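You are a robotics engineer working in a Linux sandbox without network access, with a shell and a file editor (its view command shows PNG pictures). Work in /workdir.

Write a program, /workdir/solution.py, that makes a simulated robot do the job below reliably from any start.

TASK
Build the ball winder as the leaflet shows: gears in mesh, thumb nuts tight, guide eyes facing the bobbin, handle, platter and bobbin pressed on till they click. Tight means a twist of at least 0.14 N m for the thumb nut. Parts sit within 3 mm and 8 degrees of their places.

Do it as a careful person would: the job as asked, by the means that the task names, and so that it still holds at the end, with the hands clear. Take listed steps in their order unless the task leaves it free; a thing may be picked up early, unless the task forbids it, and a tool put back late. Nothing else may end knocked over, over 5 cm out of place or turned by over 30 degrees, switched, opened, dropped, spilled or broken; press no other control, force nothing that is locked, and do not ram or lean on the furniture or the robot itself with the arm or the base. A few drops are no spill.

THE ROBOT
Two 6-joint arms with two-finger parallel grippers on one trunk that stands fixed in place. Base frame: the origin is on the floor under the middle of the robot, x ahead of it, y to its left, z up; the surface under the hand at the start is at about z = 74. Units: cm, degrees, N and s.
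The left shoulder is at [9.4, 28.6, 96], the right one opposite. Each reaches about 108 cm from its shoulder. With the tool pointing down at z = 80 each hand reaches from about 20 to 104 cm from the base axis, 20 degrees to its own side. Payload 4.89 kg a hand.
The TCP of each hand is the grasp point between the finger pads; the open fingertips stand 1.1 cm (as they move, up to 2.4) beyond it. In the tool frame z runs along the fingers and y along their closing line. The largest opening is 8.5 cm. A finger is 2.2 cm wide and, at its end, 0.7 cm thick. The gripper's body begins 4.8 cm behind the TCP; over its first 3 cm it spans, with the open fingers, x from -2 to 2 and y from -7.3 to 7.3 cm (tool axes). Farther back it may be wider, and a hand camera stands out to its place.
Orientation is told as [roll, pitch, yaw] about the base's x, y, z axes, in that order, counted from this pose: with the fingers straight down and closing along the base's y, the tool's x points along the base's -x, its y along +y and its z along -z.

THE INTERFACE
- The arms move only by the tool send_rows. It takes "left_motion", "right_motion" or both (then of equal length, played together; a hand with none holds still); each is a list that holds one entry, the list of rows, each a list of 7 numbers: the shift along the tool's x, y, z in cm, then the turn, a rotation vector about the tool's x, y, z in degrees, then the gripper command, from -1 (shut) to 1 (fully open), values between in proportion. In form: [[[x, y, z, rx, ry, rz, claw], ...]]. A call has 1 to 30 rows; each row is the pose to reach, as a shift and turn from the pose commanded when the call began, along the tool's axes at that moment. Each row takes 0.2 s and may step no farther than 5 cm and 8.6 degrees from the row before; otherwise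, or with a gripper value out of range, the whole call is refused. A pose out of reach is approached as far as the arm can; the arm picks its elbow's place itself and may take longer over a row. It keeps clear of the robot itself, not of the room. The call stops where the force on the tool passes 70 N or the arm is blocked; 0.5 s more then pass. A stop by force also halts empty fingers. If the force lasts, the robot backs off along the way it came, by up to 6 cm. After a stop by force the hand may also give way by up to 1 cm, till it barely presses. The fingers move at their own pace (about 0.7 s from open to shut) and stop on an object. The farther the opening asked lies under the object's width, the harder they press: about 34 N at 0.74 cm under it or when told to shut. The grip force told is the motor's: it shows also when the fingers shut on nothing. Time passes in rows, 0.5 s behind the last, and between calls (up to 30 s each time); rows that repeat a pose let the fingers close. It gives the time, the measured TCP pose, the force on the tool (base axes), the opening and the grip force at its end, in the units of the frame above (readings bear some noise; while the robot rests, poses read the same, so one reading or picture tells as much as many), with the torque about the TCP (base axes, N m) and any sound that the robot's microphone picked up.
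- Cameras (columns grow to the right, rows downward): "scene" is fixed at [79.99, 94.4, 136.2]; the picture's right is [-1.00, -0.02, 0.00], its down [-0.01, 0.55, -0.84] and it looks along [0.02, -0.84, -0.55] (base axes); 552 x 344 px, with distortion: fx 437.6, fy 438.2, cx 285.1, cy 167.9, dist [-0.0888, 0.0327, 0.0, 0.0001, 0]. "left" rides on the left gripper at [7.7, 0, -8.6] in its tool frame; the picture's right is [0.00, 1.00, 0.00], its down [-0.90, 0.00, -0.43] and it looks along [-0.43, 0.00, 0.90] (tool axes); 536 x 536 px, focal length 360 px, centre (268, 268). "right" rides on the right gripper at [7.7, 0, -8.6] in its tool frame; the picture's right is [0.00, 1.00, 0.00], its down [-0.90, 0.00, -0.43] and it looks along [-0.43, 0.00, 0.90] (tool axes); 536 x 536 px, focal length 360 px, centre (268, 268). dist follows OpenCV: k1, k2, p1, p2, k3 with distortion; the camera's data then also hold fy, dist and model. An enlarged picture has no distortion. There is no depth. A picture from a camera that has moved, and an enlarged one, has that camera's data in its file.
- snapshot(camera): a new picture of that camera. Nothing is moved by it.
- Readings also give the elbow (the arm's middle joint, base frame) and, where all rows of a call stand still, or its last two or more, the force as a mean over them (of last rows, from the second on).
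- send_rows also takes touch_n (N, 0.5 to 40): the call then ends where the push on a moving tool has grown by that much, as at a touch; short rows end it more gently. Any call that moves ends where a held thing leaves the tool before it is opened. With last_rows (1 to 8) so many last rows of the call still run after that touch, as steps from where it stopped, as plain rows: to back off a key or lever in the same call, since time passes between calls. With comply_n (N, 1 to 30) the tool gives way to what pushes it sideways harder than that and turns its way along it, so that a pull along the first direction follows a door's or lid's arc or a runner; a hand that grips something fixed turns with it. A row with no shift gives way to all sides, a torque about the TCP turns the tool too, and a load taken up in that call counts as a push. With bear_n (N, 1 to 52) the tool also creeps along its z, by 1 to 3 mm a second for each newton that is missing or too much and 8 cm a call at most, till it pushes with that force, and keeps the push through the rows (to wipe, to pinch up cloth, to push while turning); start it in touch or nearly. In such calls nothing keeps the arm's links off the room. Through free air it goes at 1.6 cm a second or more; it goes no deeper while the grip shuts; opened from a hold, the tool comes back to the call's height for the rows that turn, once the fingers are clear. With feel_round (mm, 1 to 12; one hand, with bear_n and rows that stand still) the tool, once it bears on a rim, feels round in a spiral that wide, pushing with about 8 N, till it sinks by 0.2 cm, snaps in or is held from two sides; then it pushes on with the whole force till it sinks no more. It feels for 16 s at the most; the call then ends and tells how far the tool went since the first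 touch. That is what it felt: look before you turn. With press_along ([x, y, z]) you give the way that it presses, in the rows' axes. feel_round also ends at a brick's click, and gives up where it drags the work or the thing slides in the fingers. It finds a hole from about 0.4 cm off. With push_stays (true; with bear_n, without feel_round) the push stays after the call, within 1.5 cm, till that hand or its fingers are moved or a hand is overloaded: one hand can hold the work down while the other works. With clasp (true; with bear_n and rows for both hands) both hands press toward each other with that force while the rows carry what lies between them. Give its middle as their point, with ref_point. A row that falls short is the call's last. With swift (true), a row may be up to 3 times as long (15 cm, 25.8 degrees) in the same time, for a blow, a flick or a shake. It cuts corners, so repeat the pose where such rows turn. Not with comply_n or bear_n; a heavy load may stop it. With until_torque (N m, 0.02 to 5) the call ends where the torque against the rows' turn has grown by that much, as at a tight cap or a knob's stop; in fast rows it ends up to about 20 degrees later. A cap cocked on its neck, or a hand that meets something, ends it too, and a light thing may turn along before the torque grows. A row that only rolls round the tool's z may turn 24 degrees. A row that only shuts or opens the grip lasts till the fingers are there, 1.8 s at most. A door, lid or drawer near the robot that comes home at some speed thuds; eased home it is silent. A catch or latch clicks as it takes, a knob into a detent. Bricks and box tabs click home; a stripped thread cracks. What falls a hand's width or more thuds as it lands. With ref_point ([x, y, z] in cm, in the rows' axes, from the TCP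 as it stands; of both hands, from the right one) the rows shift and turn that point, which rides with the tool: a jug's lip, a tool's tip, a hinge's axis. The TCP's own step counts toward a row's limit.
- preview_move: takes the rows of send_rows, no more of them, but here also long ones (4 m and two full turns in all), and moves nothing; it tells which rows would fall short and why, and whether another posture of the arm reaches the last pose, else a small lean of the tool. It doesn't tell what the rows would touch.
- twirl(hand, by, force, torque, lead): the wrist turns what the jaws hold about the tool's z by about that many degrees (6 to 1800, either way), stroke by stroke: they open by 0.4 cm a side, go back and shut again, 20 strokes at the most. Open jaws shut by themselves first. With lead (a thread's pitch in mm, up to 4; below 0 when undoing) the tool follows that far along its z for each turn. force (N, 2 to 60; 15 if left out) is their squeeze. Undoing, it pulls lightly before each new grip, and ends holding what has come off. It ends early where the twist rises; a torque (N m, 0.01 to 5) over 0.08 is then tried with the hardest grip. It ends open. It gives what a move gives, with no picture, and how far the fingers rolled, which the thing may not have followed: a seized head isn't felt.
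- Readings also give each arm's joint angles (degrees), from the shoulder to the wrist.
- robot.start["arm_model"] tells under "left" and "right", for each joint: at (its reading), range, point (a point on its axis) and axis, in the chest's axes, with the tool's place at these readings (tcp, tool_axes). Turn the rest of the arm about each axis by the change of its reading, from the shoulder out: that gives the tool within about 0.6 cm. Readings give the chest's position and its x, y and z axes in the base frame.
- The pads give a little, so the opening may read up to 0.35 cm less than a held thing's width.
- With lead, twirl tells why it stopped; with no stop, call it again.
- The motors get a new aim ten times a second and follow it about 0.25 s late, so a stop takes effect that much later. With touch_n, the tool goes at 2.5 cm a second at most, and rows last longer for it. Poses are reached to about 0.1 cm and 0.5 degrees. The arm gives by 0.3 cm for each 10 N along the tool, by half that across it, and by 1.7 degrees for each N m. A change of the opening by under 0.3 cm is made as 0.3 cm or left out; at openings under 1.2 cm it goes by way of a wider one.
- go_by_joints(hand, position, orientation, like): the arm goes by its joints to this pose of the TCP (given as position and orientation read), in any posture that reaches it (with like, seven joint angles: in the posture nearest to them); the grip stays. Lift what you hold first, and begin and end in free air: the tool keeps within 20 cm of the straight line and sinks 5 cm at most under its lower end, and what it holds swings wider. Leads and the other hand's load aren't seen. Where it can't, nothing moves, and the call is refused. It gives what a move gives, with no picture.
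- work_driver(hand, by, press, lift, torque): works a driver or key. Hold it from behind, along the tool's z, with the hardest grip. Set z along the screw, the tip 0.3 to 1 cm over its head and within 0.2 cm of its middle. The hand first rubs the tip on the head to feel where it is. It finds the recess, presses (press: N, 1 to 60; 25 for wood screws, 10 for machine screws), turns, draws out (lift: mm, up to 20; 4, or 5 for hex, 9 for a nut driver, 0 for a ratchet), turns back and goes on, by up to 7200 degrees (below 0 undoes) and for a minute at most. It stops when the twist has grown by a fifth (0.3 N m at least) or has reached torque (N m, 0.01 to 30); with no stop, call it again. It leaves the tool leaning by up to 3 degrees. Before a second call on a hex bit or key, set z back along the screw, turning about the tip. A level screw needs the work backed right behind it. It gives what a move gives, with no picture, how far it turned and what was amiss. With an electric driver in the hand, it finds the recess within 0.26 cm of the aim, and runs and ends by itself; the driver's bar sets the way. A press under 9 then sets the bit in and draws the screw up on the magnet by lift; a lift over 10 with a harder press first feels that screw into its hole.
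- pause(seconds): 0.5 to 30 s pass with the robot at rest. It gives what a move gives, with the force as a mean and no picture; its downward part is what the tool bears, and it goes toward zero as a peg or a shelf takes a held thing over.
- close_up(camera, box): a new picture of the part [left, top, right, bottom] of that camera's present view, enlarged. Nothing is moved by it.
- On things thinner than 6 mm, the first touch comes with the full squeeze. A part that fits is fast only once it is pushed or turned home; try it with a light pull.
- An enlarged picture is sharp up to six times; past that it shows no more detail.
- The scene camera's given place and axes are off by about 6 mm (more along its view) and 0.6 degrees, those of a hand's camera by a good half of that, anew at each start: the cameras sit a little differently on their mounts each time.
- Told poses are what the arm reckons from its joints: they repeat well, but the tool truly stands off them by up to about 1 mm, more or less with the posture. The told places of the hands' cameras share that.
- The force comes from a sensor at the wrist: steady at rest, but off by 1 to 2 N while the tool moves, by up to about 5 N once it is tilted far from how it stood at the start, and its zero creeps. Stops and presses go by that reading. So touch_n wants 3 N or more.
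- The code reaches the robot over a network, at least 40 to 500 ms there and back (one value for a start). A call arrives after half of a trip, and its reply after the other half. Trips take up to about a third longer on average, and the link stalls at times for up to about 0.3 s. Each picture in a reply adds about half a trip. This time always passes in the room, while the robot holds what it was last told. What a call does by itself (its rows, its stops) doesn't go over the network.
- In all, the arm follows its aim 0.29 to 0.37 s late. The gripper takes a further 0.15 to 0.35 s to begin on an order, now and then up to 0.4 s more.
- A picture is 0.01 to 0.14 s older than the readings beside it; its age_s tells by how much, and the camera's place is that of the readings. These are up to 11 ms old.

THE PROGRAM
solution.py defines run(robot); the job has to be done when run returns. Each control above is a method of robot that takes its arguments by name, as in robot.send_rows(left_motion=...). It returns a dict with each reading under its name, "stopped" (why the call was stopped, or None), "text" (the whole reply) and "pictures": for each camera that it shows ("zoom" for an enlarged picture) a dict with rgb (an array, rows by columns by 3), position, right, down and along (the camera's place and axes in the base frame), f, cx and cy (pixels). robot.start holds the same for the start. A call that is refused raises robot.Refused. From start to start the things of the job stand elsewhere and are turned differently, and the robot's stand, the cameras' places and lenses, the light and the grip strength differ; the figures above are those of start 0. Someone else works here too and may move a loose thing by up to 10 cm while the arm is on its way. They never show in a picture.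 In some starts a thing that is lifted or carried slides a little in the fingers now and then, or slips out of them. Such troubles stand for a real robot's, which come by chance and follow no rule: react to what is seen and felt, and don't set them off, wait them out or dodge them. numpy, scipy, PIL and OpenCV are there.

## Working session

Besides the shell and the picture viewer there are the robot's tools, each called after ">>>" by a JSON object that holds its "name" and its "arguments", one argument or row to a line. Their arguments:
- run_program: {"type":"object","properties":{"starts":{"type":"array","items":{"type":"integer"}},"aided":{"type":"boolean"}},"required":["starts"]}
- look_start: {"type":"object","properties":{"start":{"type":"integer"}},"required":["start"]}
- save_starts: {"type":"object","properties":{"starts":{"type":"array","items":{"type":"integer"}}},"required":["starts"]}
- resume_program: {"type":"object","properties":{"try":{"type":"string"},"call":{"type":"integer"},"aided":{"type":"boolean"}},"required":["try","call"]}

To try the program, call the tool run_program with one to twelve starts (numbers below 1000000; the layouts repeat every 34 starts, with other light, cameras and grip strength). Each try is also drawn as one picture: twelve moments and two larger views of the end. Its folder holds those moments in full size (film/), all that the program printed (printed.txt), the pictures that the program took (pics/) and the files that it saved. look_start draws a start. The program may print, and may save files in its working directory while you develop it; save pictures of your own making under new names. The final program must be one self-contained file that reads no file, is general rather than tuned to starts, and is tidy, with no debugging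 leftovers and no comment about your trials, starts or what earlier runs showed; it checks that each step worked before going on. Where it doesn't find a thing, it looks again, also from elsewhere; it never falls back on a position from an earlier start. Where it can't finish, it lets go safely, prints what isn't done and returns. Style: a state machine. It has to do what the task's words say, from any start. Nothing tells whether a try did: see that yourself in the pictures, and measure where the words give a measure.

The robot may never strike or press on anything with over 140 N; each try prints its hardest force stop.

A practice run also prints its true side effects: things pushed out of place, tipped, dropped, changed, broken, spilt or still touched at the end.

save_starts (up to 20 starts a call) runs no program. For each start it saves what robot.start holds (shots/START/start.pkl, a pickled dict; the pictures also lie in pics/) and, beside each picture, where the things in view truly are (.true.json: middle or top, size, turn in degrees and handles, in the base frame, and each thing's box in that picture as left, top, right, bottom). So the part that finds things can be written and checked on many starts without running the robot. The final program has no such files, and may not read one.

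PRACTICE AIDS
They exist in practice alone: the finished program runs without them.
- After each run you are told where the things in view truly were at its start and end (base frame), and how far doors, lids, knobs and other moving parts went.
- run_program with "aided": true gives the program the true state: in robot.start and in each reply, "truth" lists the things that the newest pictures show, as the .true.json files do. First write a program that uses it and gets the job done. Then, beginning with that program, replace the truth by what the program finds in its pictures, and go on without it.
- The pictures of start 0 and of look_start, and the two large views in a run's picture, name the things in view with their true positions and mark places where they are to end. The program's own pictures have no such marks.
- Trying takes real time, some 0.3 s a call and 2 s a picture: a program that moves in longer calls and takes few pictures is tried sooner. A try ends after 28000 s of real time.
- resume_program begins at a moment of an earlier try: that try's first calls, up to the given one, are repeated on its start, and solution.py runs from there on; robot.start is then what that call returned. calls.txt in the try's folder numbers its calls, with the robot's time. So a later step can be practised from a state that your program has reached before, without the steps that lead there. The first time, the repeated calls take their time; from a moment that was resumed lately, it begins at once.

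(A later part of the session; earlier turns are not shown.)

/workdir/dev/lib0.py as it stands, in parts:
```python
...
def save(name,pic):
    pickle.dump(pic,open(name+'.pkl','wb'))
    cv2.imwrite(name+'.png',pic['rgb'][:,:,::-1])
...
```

>>> {"name": "run_program", "arguments": {
  "starts": [336,337,338,339,340,341,342,343,344,345,346,347],
  "aided": false
}}

```text
start 336: the program ran to its end; ended at 793 s after 297 calls; force stops 0; side effects: none; picture: runs/026_start336/film.png
truly, at the start (base frame, cm): winder base middle [82.4, 10.1, 78.0], turned -135.0 degrees; thrust collar middle [81.7, 29.2, 75.0], turned -135.0 degrees; thrust collar middle [77.5, 25.0, 75.0], turned -135.0 degrees; thrust collar middle [73.2, 20.8, 75.0], turned -135.0 degrees; crank gear middle [103.6, 25.7, 75.8], turned -135.0 degrees; idler gear middle [92.3, 34.2, 75.7], turned -135.0 degrees; spindle pinion middle [100.1, 40.6, 77.2], turned -135.0 degrees; short yarn guide middle [66.5, -10.0, 79.1], turned -135.0 degrees; tall yarn guide middle [61.6, -15.0, 81.1], turned -135.0 degrees; thumb nut middle [68.3, 15.8, 75.3], turned -135.0 degrees; thumb nut middle [63.7, 11.2, 75.3], turned -135.0 degrees; crank handle middle [111.4, 34.9, 77.3], turned -135.0 degrees; bobbin platter middle [57.3, 1.3, 76.0], turned -135.0 degrees; winder bobbin middle [49.9, -6.8, 78.7], turned -135.0 degrees; guide block middle [64.0, -12.5, 75.6], turned -135.0 degrees
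truly, at the end (base frame, cm): winder base middle [82.4, 10.2, 78.0], turned -135.0 degrees; crank gear middle [87.9, 15.7, 79.4], turned -135.0 degrees; idler gear middle [82.6, 10.3, 79.3], turned -125.0 degrees; spindle pinion middle [79.4, 7.1, 80.8], turned -135.0 degrees; short yarn guide middle [71.4, 3.9, 79.9], turned -135.0 degrees; tall yarn guide middle [76.2, -0.9, 81.9], turned -135.0 degrees; thumb nut middle [87.9, 15.7, 81.2], turned -124.0 degrees; thumb nut middle [82.6, 10.3, 81.2], turned -114.0 degrees; crank handle middle [90.2, 18.0, 81.9], turned -133.0 degrees; bobbin platter middle [79.4, 7.1, 83.9], turned -140.0 degrees; winder bobbin middle [79.4, 7.1, 87.0], turned -130.0 degrees
The ball winder is built.

start 337: the program ran to its end; ended at 785 s after 299 calls; force stops 0; side effects: none; picture: runs/026_start337/film.png
truly, at the start (base frame, cm): winder base middle [84.2, 11.9, 78.0], turned -135.0 degrees; thrust collar middle [83.5, 31.0, 75.0], turned -135.0 degrees; thrust collar middle [79.3, 26.8, 75.0], turned -135.0 degrees; thrust collar middle [75.0, 22.5, 75.0], turned -135.0 degrees; crank gear middle [105.4, 27.5, 75.8], turned -135.0 degrees; idler gear middle [94.1, 36.0, 75.7], turned -135.0 degrees; spindle pinion middle [101.9, 42.3, 77.2], turned -135.0 degrees; short yarn guide middle [68.3, -8.2, 79.1], turned -135.0 degrees; tall yarn guide middle [63.4, -13.2, 81.1], turned -135.0 degrees; thumb nut middle [70.1, 17.6, 75.3], turned -135.0 degrees; thumb nut middle [65.5, 13.0, 75.3], turned -135.0 degrees; crank handle middle [113.2, 36.7, 77.3], turned -135.0 degrees; bobbin platter middle [59.1, 3.1, 76.0], turned -135.0 degrees; winder bobbin middle [51.7, -5.0, 78.7], turned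 -135.0 degrees; guide block middle [65.8, -10.7, 75.6], turned -135.0 degrees
truly, at the end (base frame, cm): winder base middle [84.2, 12.0, 78.0], turned -135.0 degrees; crank gear middle [89.7, 17.5, 79.4], turned -138.0 degrees; idler gear middle [84.4, 12.2, 79.3], turned -123.0 degrees; spindle pinion middle [81.2, 8.9, 80.8], turned -134.0 degrees; short yarn guide middle [73.2, 5.8, 79.9], turned -135.0 degrees; tall yarn guide middle [78.0, 1.0, 81.9], turned -135.0 degrees; thumb nut middle [89.7, 17.5, 81.2], turned -123.0 degrees; thumb nut middle [84.4, 12.2, 81.2], turned -131.0 degrees; crank handle middle [92.1, 19.7, 81.9], turned -132.0 degrees; bobbin platter middle [81.2, 8.9, 83.9], turned -139.0 degrees; winder bobbin middle [81.2, 8.9, 87.0], turned -133.0 degrees
The ball winder is built.

start 338: the program ran to its end; ended at 817 s after 298 calls; force stops 0; side effects: none; picture: runs/026_start338/film.png
truly, at the start (base frame, cm): winder base middle [79.9, 6.9, 78.0], turned -135.0 degrees; thrust collar middle [79.2, 26.0, 75.0], turned -135.0 degrees; thrust collar middle [75.0, 21.7, 75.0], turned -135.0 degrees; thrust collar middle [70.7, 17.5, 75.0], turned -135.0 degrees; crank gear middle [101.1, 22.3, 75.8], turned -135.0 degrees; idler gear middle [89.9, 30.9, 75.7], turned -135.0 degrees; spindle pinion middle [97.7, 37.2, 77.2], turned -135.0 degrees; short yarn guide middle [63.8, -13.2, 79.1], turned -135.0 degrees; tall yarn guide middle [58.9, -18.1, 81.1], turned -135.0 degrees; thumb nut middle [65.7, 12.6, 75.3], turned -135.0 degrees; thumb nut middle [61.1, 8.0, 75.3], turned -135.0 degrees; crank handle middle [109.0, 31.5, 77.3], turned -135.0 degrees; bobbin platter middle [54.7, -1.9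, 76.0], turned -135.0 degrees; winder bobbin middle [47.2, -9.9, 78.7], turned -135.0 degrees; guide block middle [61.4, -15.7, 75.6], turned -135.0 degrees; grey project board middle [77.7, 9.0, 74.3], turned -135.0 degrees
truly, at the end (base frame, cm): winder base middle [79.9, 6.9, 78.0], turned -135.0 degrees; crank gear middle [85.4, 12.3, 79.4], turned -136.0 degrees; idler gear middle [80.0, 7.1, 79.3], turned -125.0 degrees; spindle pinion middle [76.8, 3.8, 80.8], turned -133.0 degrees; short yarn guide middle [68.8, 0.7, 79.9], turned -135.0 degrees; tall yarn guide middle [73.6, -4.1, 81.9], turned -135.0 degrees; thumb nut middle [85.4, 12.4, 81.2], turned -136.0 degrees; thumb nut middle [80.0, 7.0, 81.2], turned -128.0 degrees; crank handle middle [87.8, 14.6, 81.9], turned -138.0 degrees; bobbin platter middle [76.8, 3.8, 83.9], turned -138.0 degrees; winder bobbin middle [76.8, 3.8, 87.0], turned -135.0 degrees
The ball winder is built.

start 339: the program ran to its end; ended at 746 s after 296 calls; force stops 0; side effects: none; picture: runs/026_start339/film.png
truly, at the start (base frame, cm): winder base middle [84.2, 11.9, 78.0], turned -135.0 degrees; thrust collar middle [83.5, 31.0, 75.0], turned -135.0 degrees; thrust collar middle [79.3, 26.8, 75.0], turned -135.0 degrees; thrust collar middle [75.0, 22.5, 75.0], turned -135.0 degrees; crank gear middle [105.4, 27.5, 75.8], turned -135.0 degrees; idler gear middle [94.1, 36.0, 75.7], turned -135.0 degrees; spindle pinion middle [101.9, 42.3, 77.2], turned -135.0 degrees; short yarn guide middle [68.3, -8.2, 79.1], turned -135.0 degrees; tall yarn guide middle [63.4, -13.2, 81.1], turned -135.0 degrees; thumb nut middle [70.1, 17.6, 75.3], turned -135.0 degrees; thumb nut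 middle [65.5, 13.0, 75.3], turned -135.0 degrees; crank handle middle [113.2, 36.7, 77.3], turned -135.0 degrees; bobbin platter middle [59.1, 3.1, 76.0], turned -135.0 degrees; winder bobbin middle [51.7, -5.0, 78.7], turned -135.0 degrees; guide block middle [65.8, -10.7, 75.6], turned -135.0 degrees; grey project board middle [82.1, 14.1, 74.3], turned -135.0 degrees
truly, at the end (base frame, cm): winder base middle [84.2, 12.0, 78.0], turned -135.0 degrees; crank gear middle [89.7, 17.5, 79.4], turned -137.0 degrees; idler gear middle [84.3, 12.1, 79.3], turned -125.0 degrees; spindle pinion middle [81.1, 8.9, 80.8], turned -135.0 degrees; short yarn guide middle [73.2, 5.7, 79.9], turned -135.0 degrees; tall yarn guide middle [78.0, 0.9, 81.9], turned -135.0 degrees; thumb nut middle [89.7, 17.5, 81.2], turned -125.0 degrees; thumb nut middle [84.4, 12.1, 81.2], turned -131.0 degrees; crank handle middle [92.1, 19.7, 81.9], turned -131.0 degrees; bobbin platter middle [81.1, 8.9, 83.9], turned -140.0 degrees; winder bobbin middle [81.1, 8.9, 87.0], turned -131.0 degrees
The ball winder is built.

start 340: the program ran to its end; ended at 821 s after 299 calls; force stops 0; side effects: none; picture: runs/026_start340/film.png
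truly, at the start (base frame, cm): winder base middle [84.2, 12.0, 78.0], turned -135.0 degrees; thrust collar middle [83.5, 31.0, 75.0], turned -135.0 degrees; thrust collar middle [79.3, 26.8, 75.0], turned -135.0 degrees; thrust collar middle [75.0, 22.6, 75.0], turned -135.0 degrees; crank gear middle [105.4, 27.5, 75.8], turned -135.0 degrees; idler gear middle [94.1, 36.0, 75.7], turned -135.0 degrees; spindle pinion middle [101.9, 42.4, 77.2], turned -135.0 degrees; short yarn guide middle [68.3, -8.2, 79.1], turned -135.0 degrees; tall yarn guide middle [63.4, -13.2, 81.1], turned -135.0 degrees; thumb nut middle [70.1, 17.6, 75.3], turned -135.0 degrees; thumb nut middle [65.5, 13.0, 75.3], turned -135.0 degrees; crank handle middle [113.2, 36.7, 77.3], turned -135.0 degrees; bobbin platter middle [59.1, 3.1, 76.0], turned -135.0 degrees; winder bobbin middle [51.7, -5.0, 78.7], turned -135.0 degrees; guide block middle [65.8, -10.7, 75.6], turned -135.0 degrees; grey project board middle [82.1, 14.1, 74.3], turned -135.0 degrees
truly, at the end (base frame, cm): winder base middle [84.2, 12.0, 78.0], turned -135.0 degrees; crank gear middle [89.7, 17.5, 79.4], turned -136.0 degrees; idler gear middle [84.4, 12.1, 79.3], turned -125.0 degrees; spindle pinion middle [81.2, 8.9, 80.8], turned -135.0 degrees; short yarn guide middle [73.2, 5.7, 79.9], turned -135.0 degrees; tall yarn guide middle [78.0, 0.9, 81.9], turned -135.0 degrees; thumb nut middle [89.7, 17.5, 81.2], turned -135.0 degrees; thumb nut middle [84.4, 12.1, 81.2], turned -131.0 degrees; crank handle middle [92.1, 19.8, 81.9], turned -131.0 degrees; bobbin platter middle [81.2, 8.9, 83.9], turned -139.0 degrees; winder bobbin middle [81.2, 8.9, 87.0], turned -133.0 degrees
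The ball winder is built.

start 341: the program ran to its end; ended at 757 s after 299 calls; force stops 0; side effects: none; picture: runs/026_start341/film.png
truly, at the start (base frame, cm): winder base middle [84.2, 11.9, 78.0], turned -135.0 degrees; thrust collar middle [83.5, 31.0, 75.0], turned -135.0 degrees; thrust collar middle [79.3, 26.8, 75.0], turned -135.0 degrees; thrust collar middle [75.0, 22.5, 75.0], turned -135.0 degrees; crank gear middle [105.4, 27.5, 75.8], turned -135.0 degrees; idler gear middle [94.1, 36.0, 75.7], turned -135.0 degrees; spindle pinion middle [101.9, 42.3, 77.2], turned -135.0 degrees; short yarn guide middle [68.3, -8.2, 79.1], turned -135.0 degrees; tall yarn guide middle [63.4, -13.2, 81.1], turned -135.0 degrees; thumb nut middle [70.1, 17.6, 75.3], turned -135.0 degrees; thumb nut middle [65.5, 13.0, 75.3], turned -135.0 degrees; crank handle middle [113.2, 36.7, 77.3], turned -135.0 degrees; bobbin platter middle [59.1, 3.1, 76.0], turned -135.0 degrees; winder bobbin middle [51.7, -5.0, 78.7], turned -135.0 degrees; guide block middle [65.8, -10.7, 75.6], turned -135.0 degrees; grey project board middle [82.1, 14.1, 74.3], turned -135.0 degrees
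truly, at the end (base frame, cm): winder base middle [84.2, 11.9, 78.0], turned -135.0 degrees; crank gear middle [89.7, 17.4, 79.4], turned -134.0 degrees; idler gear middle [84.3, 12.1, 79.3], turned -126.0 degrees; spindle pinion middle [81.2, 8.9, 80.8], turned -135.0 degrees; short yarn guide middle [73.2, 5.7, 79.9], turned -135.0 degrees; tall yarn guide middle [78.0, 0.9, 81.9], turned -135.0 degrees; thumb nut middle [89.7, 17.5, 81.2], turned -133.0 degrees; thumb nut middle [84.4, 12.1, 81.2], turned -132.0 degrees; crank handle middle [92.0, 19.8, 81.9], turned -132.0 degrees; bobbin platter middle [81.2, 8.9, 83.9], turned -139.0 degrees; winder bobbin middle [81.2, 8.9, 87.0], turned -133.0 degrees
The ball winder is built.

start 342: the program ran to its end; ended at 852 s after 300 calls; force stops 0; side effects: none; picture: runs/026_start342/film.png
truly, at the start (base frame, cm): winder base middle [84.2, 11.9, 78.0], turned -135.0 degrees; thrust collar middle [83.5, 31.0, 75.0], turned -135.0 degrees; thrust collar middle [79.3, 26.8, 75.0], turned -135.0 degrees; thrust collar middle [75.0, 22.5, 75.0], turned -135.0 degrees; crank gear middle [105.4, 27.5, 75.8], turned -135.0 degrees; idler gear middle [94.1, 36.0, 75.7], turned -135.0 degrees; spindle pinion middle [101.9, 42.3, 77.2], turned -135.0 degrees; short yarn guide middle [68.3, -8.2, 79.1], turned -135.0 degrees; tall yarn guide middle [63.4, -13.2, 81.1], turned -135.0 degrees; thumb nut middle [70.1, 17.6, 75.3], turned -135.0 degrees; thumb nut middle [65.5, 13.0, 75.3], turned -135.0 degrees; crank handle middle [113.2, 36.7, 77.3], turned -135.0 degrees; bobbin platter middle [59.1, 3.1, 76.0], turned -135.0 degrees; winder bobbin middle [51.7, -5.0, 78.7], turned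 -135.0 degrees; guide block middle [65.8, -10.7, 75.6], turned -135.0 degrees; grey project board middle [82.1, 14.1, 74.3], turned -135.0 degrees
truly, at the end (base frame, cm): winder base middle [84.2, 11.9, 78.0], turned -135.0 degrees; crank gear middle [89.7, 17.4, 79.4], turned -134.0 degrees; idler gear middle [84.3, 12.1, 79.3], turned -127.0 degrees; spindle pinion middle [81.1, 8.9, 80.8], turned -136.0 degrees; short yarn guide middle [73.2, 5.6, 79.9], turned -135.0 degrees; tall yarn guide middle [78.0, 0.8, 81.9], turned -135.0 degrees; thumb nut middle [89.7, 17.4, 81.2], turned -135.0 degrees; thumb nut middle [84.4, 12.1, 81.2], turned -130.0 degrees; crank handle middle [92.0, 19.8, 81.9], turned -132.0 degrees; bobbin platter middle [81.1, 8.9, 83.9], turned -140.0 degrees; winder bobbin middle [81.1, 8.9, 87.0], turned -133.0 degrees
The ball winder is built.

start 343: the program ran to its end; ended at 784 s after 298 calls; force stops 0; side effects: none; picture: runs/026_start343/film.png
truly, at the start (base frame, cm): winder base middle [82.6, 10.4, 78.0], turned -135.0 degrees; thrust collar middle [82.0, 29.5, 75.0], turned -135.0 degrees; thrust collar middle [77.8, 25.2, 75.0], turned -135.0 degrees; thrust collar middle [73.5, 21.0, 75.0], turned -135.0 degrees; crank gear middle [103.9, 25.8, 75.8], turned -135.0 degrees; idler gear middle [92.6, 34.4, 75.7], turned -135.0 degrees; spindle pinion middle [100.4, 40.7, 77.2], turned -135.0 degrees; short yarn guide middle [66.7, -9.7, 79.1], turned -135.0 degrees; tall yarn guide middle [61.7, -14.7, 81.1], turned -135.0 degrees; thumb nut middle [68.5, 16.1, 75.3], turned -135.0 degrees; thumb nut middle [63.9, 11.5, 75.3], turned -135.0 degrees; crank handle middle [111.7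, 35.0, 77.3], turned -135.0 degrees; bobbin platter middle [57.5, 1.6, 76.0], turned -135.0 degrees; winder bobbin middle [50.1, -6.5, 78.7], turned -135.0 degrees; guide block middle [64.2, -12.2, 75.6], turned -135.0 degrees
truly, at the end (base frame, cm): winder base middle [82.6, 10.4, 78.0], turned -135.0 degrees; crank gear middle [88.1, 15.9, 79.4], turned -136.0 degrees; idler gear middle [82.8, 10.5, 79.3], turned -125.0 degrees; spindle pinion middle [79.5, 7.3, 80.8], turned -135.0 degrees; short yarn guide middle [71.5, 4.1, 79.9], turned -135.0 degrees; tall yarn guide middle [76.4, -0.7, 81.9], turned -135.0 degrees; thumb nut middle [88.1, 15.9, 81.2], turned -124.0 degrees; thumb nut middle [82.8, 10.5, 81.2], turned -129.0 degrees; crank handle middle [90.5, 18.2, 81.9], turned -132.0 degrees; bobbin platter middle [79.5, 7.3, 83.9], turned -140.0 degrees; winder bobbin middle [79.5, 7.3, 87.0], turned -132.0 degrees
The ball winder is built.

start 344: the program ran to its end; ended at 792 s after 296 calls; force stops 0; side effects: none; picture: runs/026_start344/film.png
truly, at the start (base frame, cm): winder base middle [84.2, 11.9, 78.0], turned -135.0 degrees; thrust collar middle [83.5, 31.0, 75.0], turned -135.0 degrees; thrust collar middle [79.3, 26.8, 75.0], turned -135.0 degrees; thrust collar middle [75.0, 22.5, 75.0], turned -135.0 degrees; crank gear middle [105.4, 27.5, 75.8], turned -135.0 degrees; idler gear middle [94.1, 36.0, 75.7], turned -135.0 degrees; spindle pinion middle [101.9, 42.3, 77.2], turned -135.0 degrees; short yarn guide middle [68.3, -8.2, 79.1], turned -135.0 degrees; tall yarn guide middle [63.4, -13.2, 81.1], turned -135.0 degrees; thumb nut middle [70.1, 17.6, 75.3], turned -135.0 degrees; thumb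 nut middle [65.5, 13.0, 75.3], turned -135.0 degrees; crank handle middle [113.2, 36.7, 77.3], turned -135.0 degrees; bobbin platter middle [59.1, 3.1, 76.0], turned -135.0 degrees; winder bobbin middle [51.7, -5.0, 78.7], turned -135.0 degrees; guide block middle [65.8, -10.7, 75.6], turned -135.0 degrees; grey project board middle [82.1, 14.1, 74.3], turned -135.0 degrees
truly, at the end (base frame, cm): winder base middle [84.2, 12.0, 78.0], turned -135.0 degrees; crank gear middle [89.7, 17.5, 79.4], turned -136.0 degrees; idler gear middle [84.4, 12.2, 79.3], turned -125.0 degrees; spindle pinion middle [81.2, 8.9, 80.8], turned -135.0 degrees; short yarn guide middle [73.2, 5.7, 79.9], turned -135.0 degrees; tall yarn guide middle [78.0, 0.9, 81.9], turned -135.0 degrees; thumb nut middle [89.7, 17.5, 81.2], turned -136.0 degrees; thumb nut middle [84.4, 12.1, 81.2], turned -117.0 degrees; crank handle middle [92.1, 19.7, 81.9], turned -132.0 degrees; bobbin platter middle [81.2, 8.9, 83.9], turned -139.0 degrees; winder bobbin middle [81.2, 8.9, 87.0], turned -133.0 degrees
The ball winder is built.

start 345: the program ran to its end; ended at 793 s after 297 calls; force stops 0; side effects: none; picture: runs/026_start345/film.png
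truly, at the start (base frame, cm): winder base middle [80.9, 7.9, 78.0], turned -135.0 degrees; thrust collar middle [80.2, 27.0, 75.0], turned -135.0 degrees; thrust collar middle [76.0, 22.8, 75.0], turned -135.0 degrees; thrust collar middle [71.7, 18.5, 75.0], turned -135.0 degrees; crank gear middle [102.1, 23.3, 75.8], turned -135.0 degrees; idler gear middle [90.9, 31.9, 75.7], turned -135.0 degrees; spindle pinion middle [98.7, 38.2, 77.2], turned -135.0 degrees; short yarn guide middle [64.8, -12.2, 79.1], turned -135.0 degrees; tall yarn guide middle [59.9, -17.1, 81.1], turned -135.0 degrees; thumb nut middle [66.7, 13.6, 75.3], turned -135.0 degrees; thumb nut middle [62.1, 9.0, 75.3], turned -135.0 degrees; crank handle middle [110.0, 32.5, 77.3], turned -135.0 degrees; bobbin platter middle [55.7, -0.8, 76.0], turned -135.0 degrees; winder bobbin middle [48.2, -8.9, 78.7], turned -135.0 degrees; guide block middle [62.4, -14.6, 75.6], turned -135.0 degrees; grey project board middle [78.7, 10.0, 74.3], turned -135.0 degrees
truly, at the end (base frame, cm): winder base middle [80.9, 7.9, 78.0], turned -135.0 degrees; crank gear middle [86.4, 13.4, 79.4], turned -137.0 degrees; idler gear middle [81.0, 8.0, 79.3], turned -125.0 degrees; spindle pinion middle [77.8, 4.9, 80.8], turned -134.0 degrees; short yarn guide middle [69.8, 1.7, 79.9], turned -136.0 degrees; tall yarn guide middle [74.6, -3.1, 81.9], turned -135.0 degrees; thumb nut middle [86.4, 13.4, 81.2], turned -135.0 degrees; thumb nut middle [81.0, 8.1, 81.2], turned -115.0 degrees; crank handle middle [88.8, 15.6, 81.9], turned -132.0 degrees; bobbin platter middle [77.8, 4.9, 83.9], turned -138.0 degrees; winder bobbin middle [77.8, 4.9, 87.0], turned -136.0 degrees
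The ball winder is built.

start 346: the program ran to its end; ended at 814 s after 300 calls; force stops 0; side effects: none; picture: runs/026_start346/film.png
truly, at the start (base frame, cm): winder base middle [84.2, 11.9, 78.0], turned -135.0 degrees; thrust collar middle [83.5, 31.0, 75.0], turned -135.0 degrees; thrust collar middle [79.3, 26.8, 75.0], turned -135.0 degrees; thrust collar middle [75.0, 22.5, 75.0], turned -135.0 degrees; crank gear middle [105.4, 27.5, 75.8], turned -135.0 degrees; idler gear middle [94.1, 36.0, 75.7], turned -135.0 degrees; spindle pinion middle [101.9, 42.3, 77.2], turned -135.0 degrees; short yarn guide middle [68.3, -8.2, 79.1], turned -135.0 degrees; tall yarn guide middle [63.4, -13.2, 81.1], turned -135.0 degrees; thumb nut middle [70.1, 17.6, 75.3], turned -135.0 degrees; thumb nut middle [65.5, 13.0, 75.3], turned -135.0 degrees; crank handle middle [113.2, 36.7, 77.3], turned -135.0 degrees; bobbin platter middle [59.1, 3.1, 76.0], turned -135.0 degrees; winder bobbin middle [51.7, -5.0, 78.7], turned -135.0 degrees; guide block middle [65.8, -10.7, 75.6], turned -135.0 degrees
truly, at the end (base frame, cm): winder base middle [84.2, 11.9, 78.0], turned -135.0 degrees; crank gear middle [89.7, 17.4, 79.4], turned -136.0 degrees; idler gear middle [84.4, 12.2, 79.3], turned -125.0 degrees; spindle pinion middle [81.2, 8.9, 80.8], turned -135.0 degrees; short yarn guide middle [73.2, 5.7, 79.9], turned -135.0 degrees; tall yarn guide middle [78.0, 0.9, 81.9], turned -135.0 degrees; thumb nut middle [89.7, 17.5, 81.2], turned -124.0 degrees; thumb nut middle [84.4, 12.1, 81.2], turned -127.0 degrees; crank handle middle [92.0, 19.8, 81.9], turned -131.0 degrees; bobbin platter middle [81.2, 8.9, 83.9], turned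 -139.0 degrees; winder bobbin middle [81.2, 8.9, 87.0], turned -130.0 degrees
The ball winder is built.

start 347: the program ran to its end; ended at 826 s after 296 calls; force stops 0; side effects: none; picture: runs/026_start347/film.png
truly, at the start (base frame, cm): winder base middle [84.4, 11.4, 78.0], turned -135.0 degrees; thrust collar middle [83.6, 30.5, 75.0], turned -135.0 degrees; thrust collar middle [79.3, 26.2, 75.0], turned -135.0 degrees; thrust collar middle [75.1, 22.0, 75.0], turned -135.0 degrees; crank gear middle [105.5, 27.0, 75.8], turned -135.0 degrees; idler gear middle [94.2, 35.5, 75.7], turned -135.0 degrees; spindle pinion middle [101.9, 41.9, 77.2], turned -135.0 degrees; short yarn guide middle [68.5, -8.8, 79.1], turned -135.0 degrees; tall yarn guide middle [63.6, -13.8, 81.1], turned -135.0 degrees; thumb nut middle [70.2, 17.0, 75.3], turned -135.0 degrees; thumb nut middle [65.6, 12.4, 75.3], turned -135.0 degrees; crank handle middle [113.2, 36.3, 77.3], turned -135.0 degrees; bobbin platter middle [59.3, 2.5, 76.0], turned -135.0 degrees; winder bobbin middle [51.9, -5.7, 78.7], turned -135.0 degrees; guide block middle [66.1, -11.3, 75.6], turned -135.0 degrees; grey project board middle [82.2, 13.5, 74.3], turned -135.0 degrees
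truly, at the end (base frame, cm): winder base middle [84.3, 11.4, 78.0], turned -135.0 degrees; crank gear middle [89.8, 16.9, 79.4], turned -137.0 degrees; idler gear middle [84.5, 11.6, 79.3], turned -123.0 degrees; spindle pinion middle [81.3, 8.3, 80.8], turned -136.0 degrees; short yarn guide middle [73.3, 5.1, 79.9], turned -135.0 degrees; tall yarn guide middle [78.1, 0.3, 81.9], turned -135.0 degrees; thumb nut middle [89.8, 17.0, 81.2], turned -134.0 degrees; thumb nut middle [84.5, 11.6, 81.2], turned -127.0 degrees; crank handle middle [92.2, 19.2, 81.9], turned -135.0 degrees; bobbin platter middle [81.3, 8.3, 83.9], turned -136.0 degrees; winder bobbin middle [81.3, 8.3, 87.0], turned -133.0 degrees
The ball winder is built.
```

View /workdir/runs/026_start338/film.png

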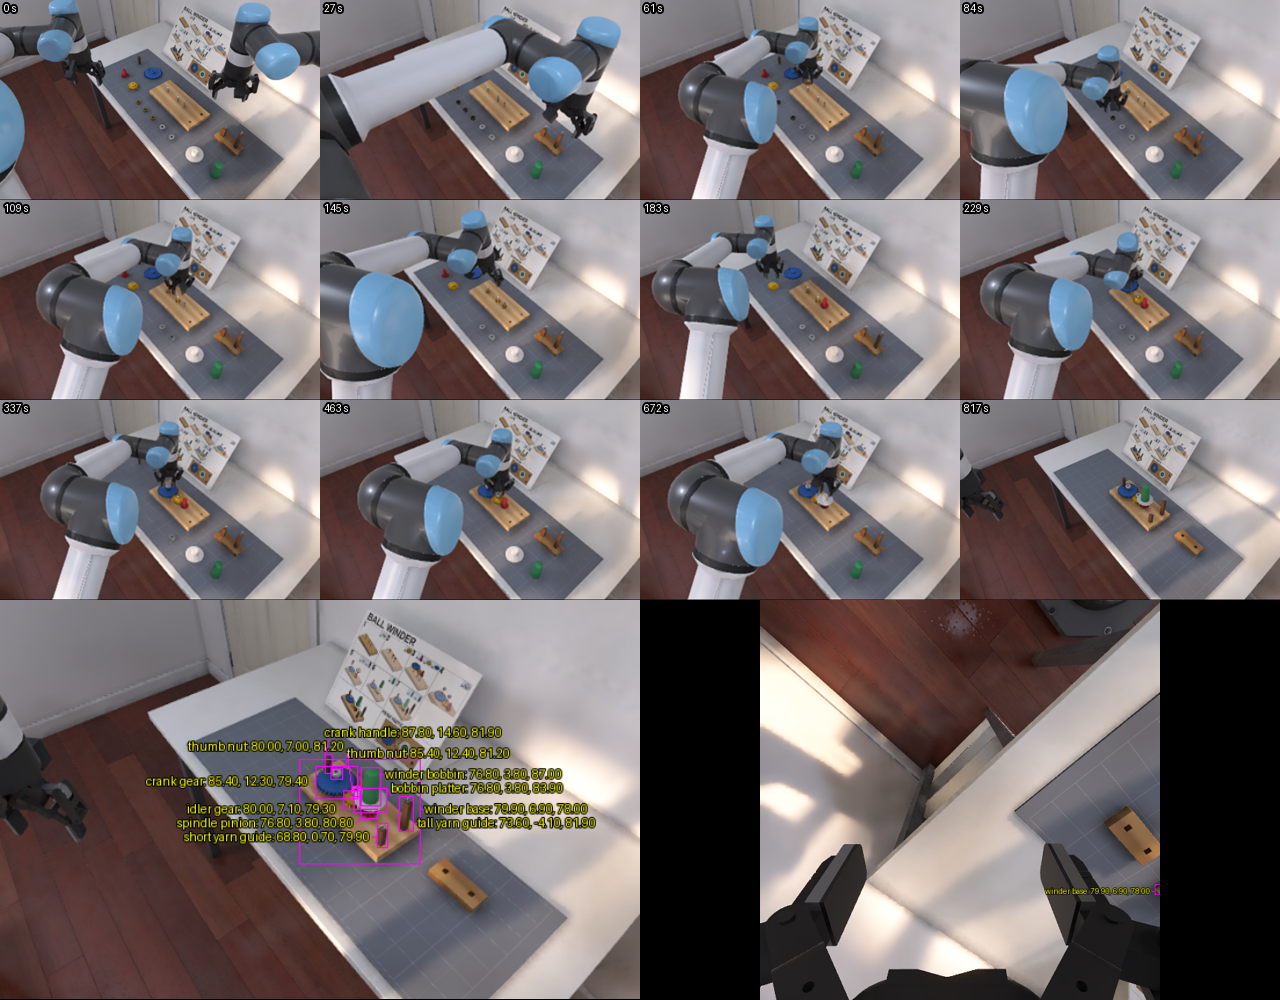

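```bash
cd /workdir && ls runs/026_start338 runs/026_start338/film && ls runs/026_start338/pics | tail -8 && head -5 runs/026_start338/calls.txt && grep -n -i "twirl" runs/026_start338/calls.txt | cut -c1-400; for d in runs/026_*; do echo $d $(grep -c twirl $d/calls.txt) $(cat $d/printed.txt | tr '\n' '|'); done
```

```text
runs/026_start338:
calls.txt
film
film.png
pics
printed.txt
solution.py

runs/026_start338/film:
00_0s.png
01_27s.png
02_61s.png
03_84s.png
04_109s.png
05_145s.png
06_183s.png
07_229s.png
08_337s.png
09_463s.png
10_672s.png
11_817s.png
327_left.json
327_left.png
328_zoom.json
328_zoom.png
337_left.json
337_left.png
338_zoom.json
338_zoom.png
1 4.0 s send_rows
2 7.2 s send_rows
3 7.4 s snapshot
4 9.6 s send_rows
5 9.8 s snapshot
160:160 336.6 s twirl
162:162 401.8 s twirl
164:164 438.9 s twirl
187:187 536.4 s twirl
189:189 602.3 s twirl
191:191 638.3 s twirl
runs/026_start336 6 The ball winder is built.|
runs/026_start337 6 The ball winder is built.|
runs/026_start338 6 The ball winder is built.|
runs/026_start339 6 The ball winder is built.|
runs/026_start340 6 The ball winder is built.|
runs/026_start341 6 The ball winder is built.|
runs/026_start342 6 The ball winder is built.|
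runs/026_start343 6 The ball winder is built.|
runs/026_start344 6 The ball winder is built.|
runs/026_start345 6 The ball winder is built.|
runs/026_start346 6 The ball winder is built.|
runs/026_start347 6 The ball winder is built.|
```

```bash
cd /workdir && python3 - <<'E'
import glob
from PIL import Image, ImageDraw
ims=[]
for d in sorted(glob.glob('runs/026_*')):
    f=sorted(glob.glob(d+'/pics/*_left.png'))[-1]
    im=Image.open(f).convert('RGB').crop((30,0,536,340))
    ImageDraw.Draw(im).text((4,4),d[-3:],fill=(255,255,0)); ims.append(im)
w,h=ims[0].size
M=Image.new('RGB',(3*w,4*h))
for i,im in enumerate(ims): M.paste(im,((i%3)*w,(i//3)*h))
M.save('dev/end026.png')
E
cmp solution.py runs/026_start338/solution.py && echo same
```

```text
same
```

View /workdir/dev/end026.png

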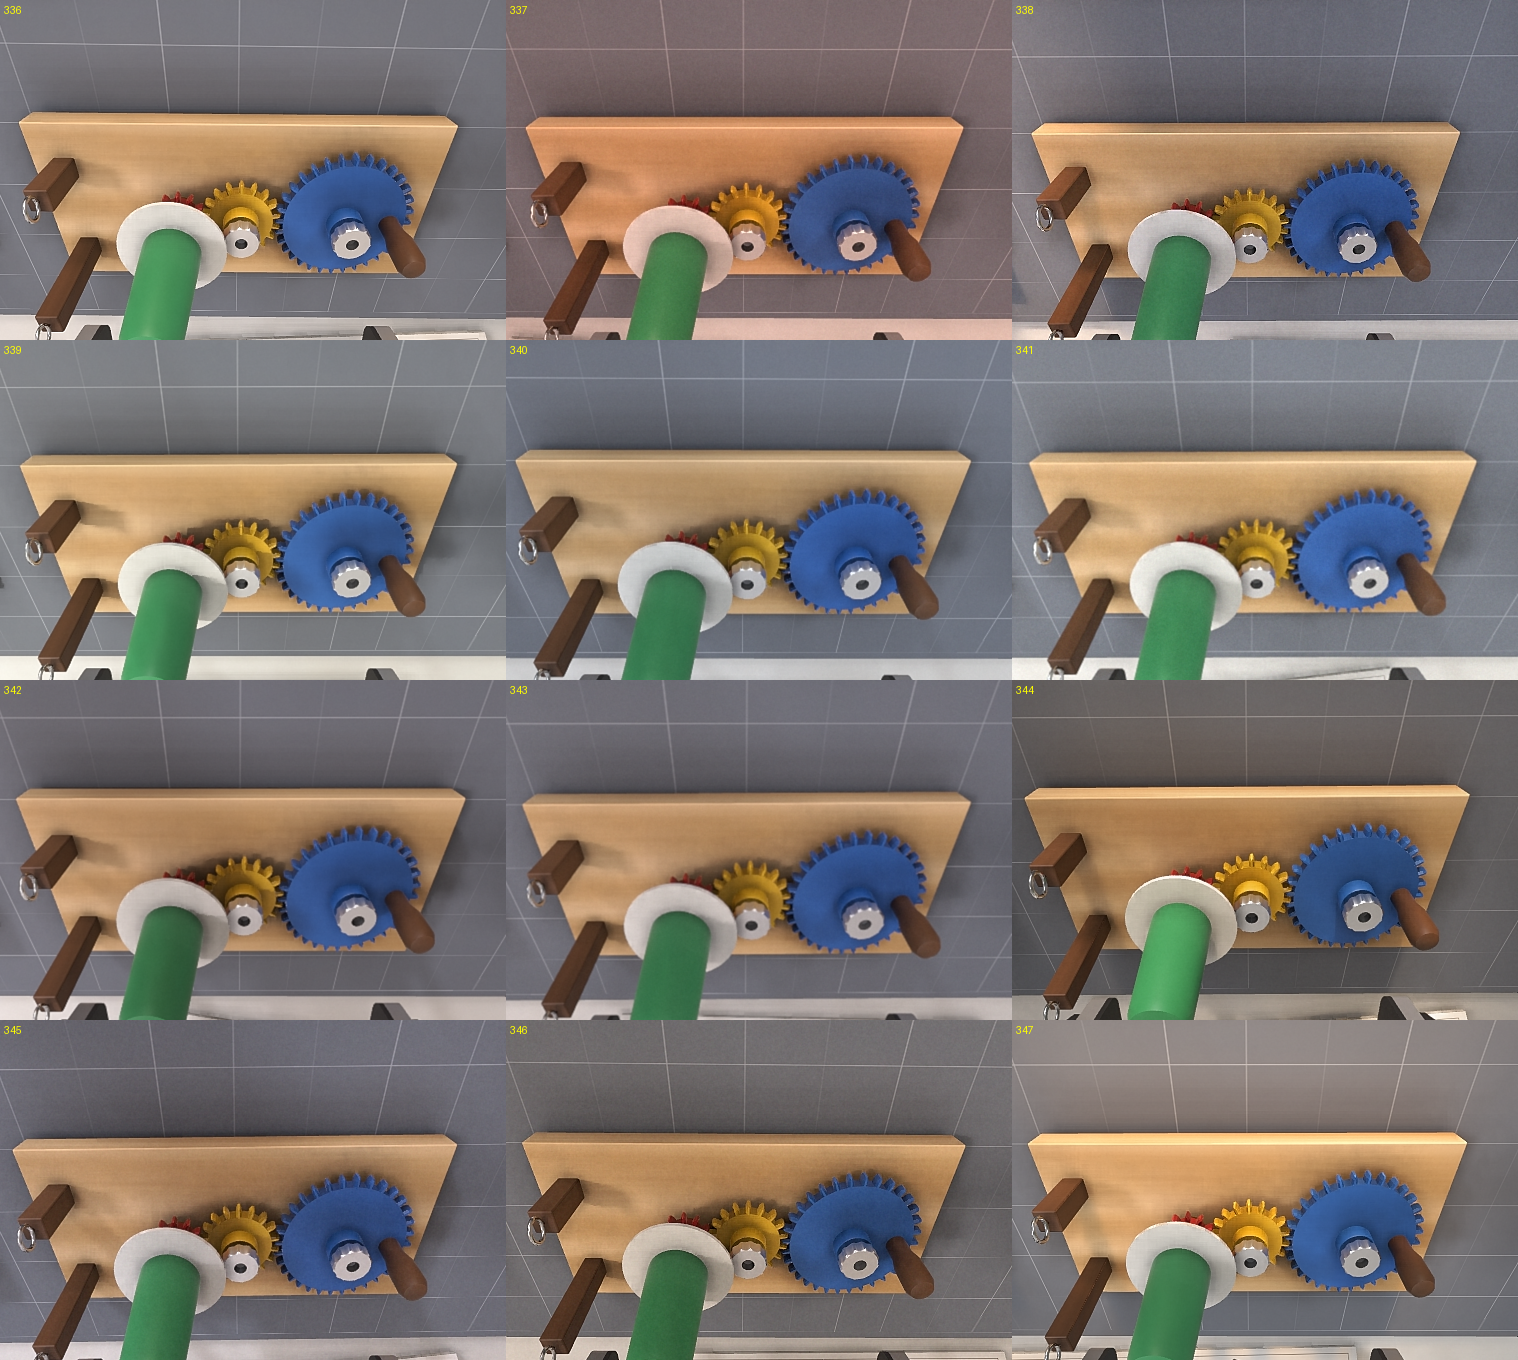

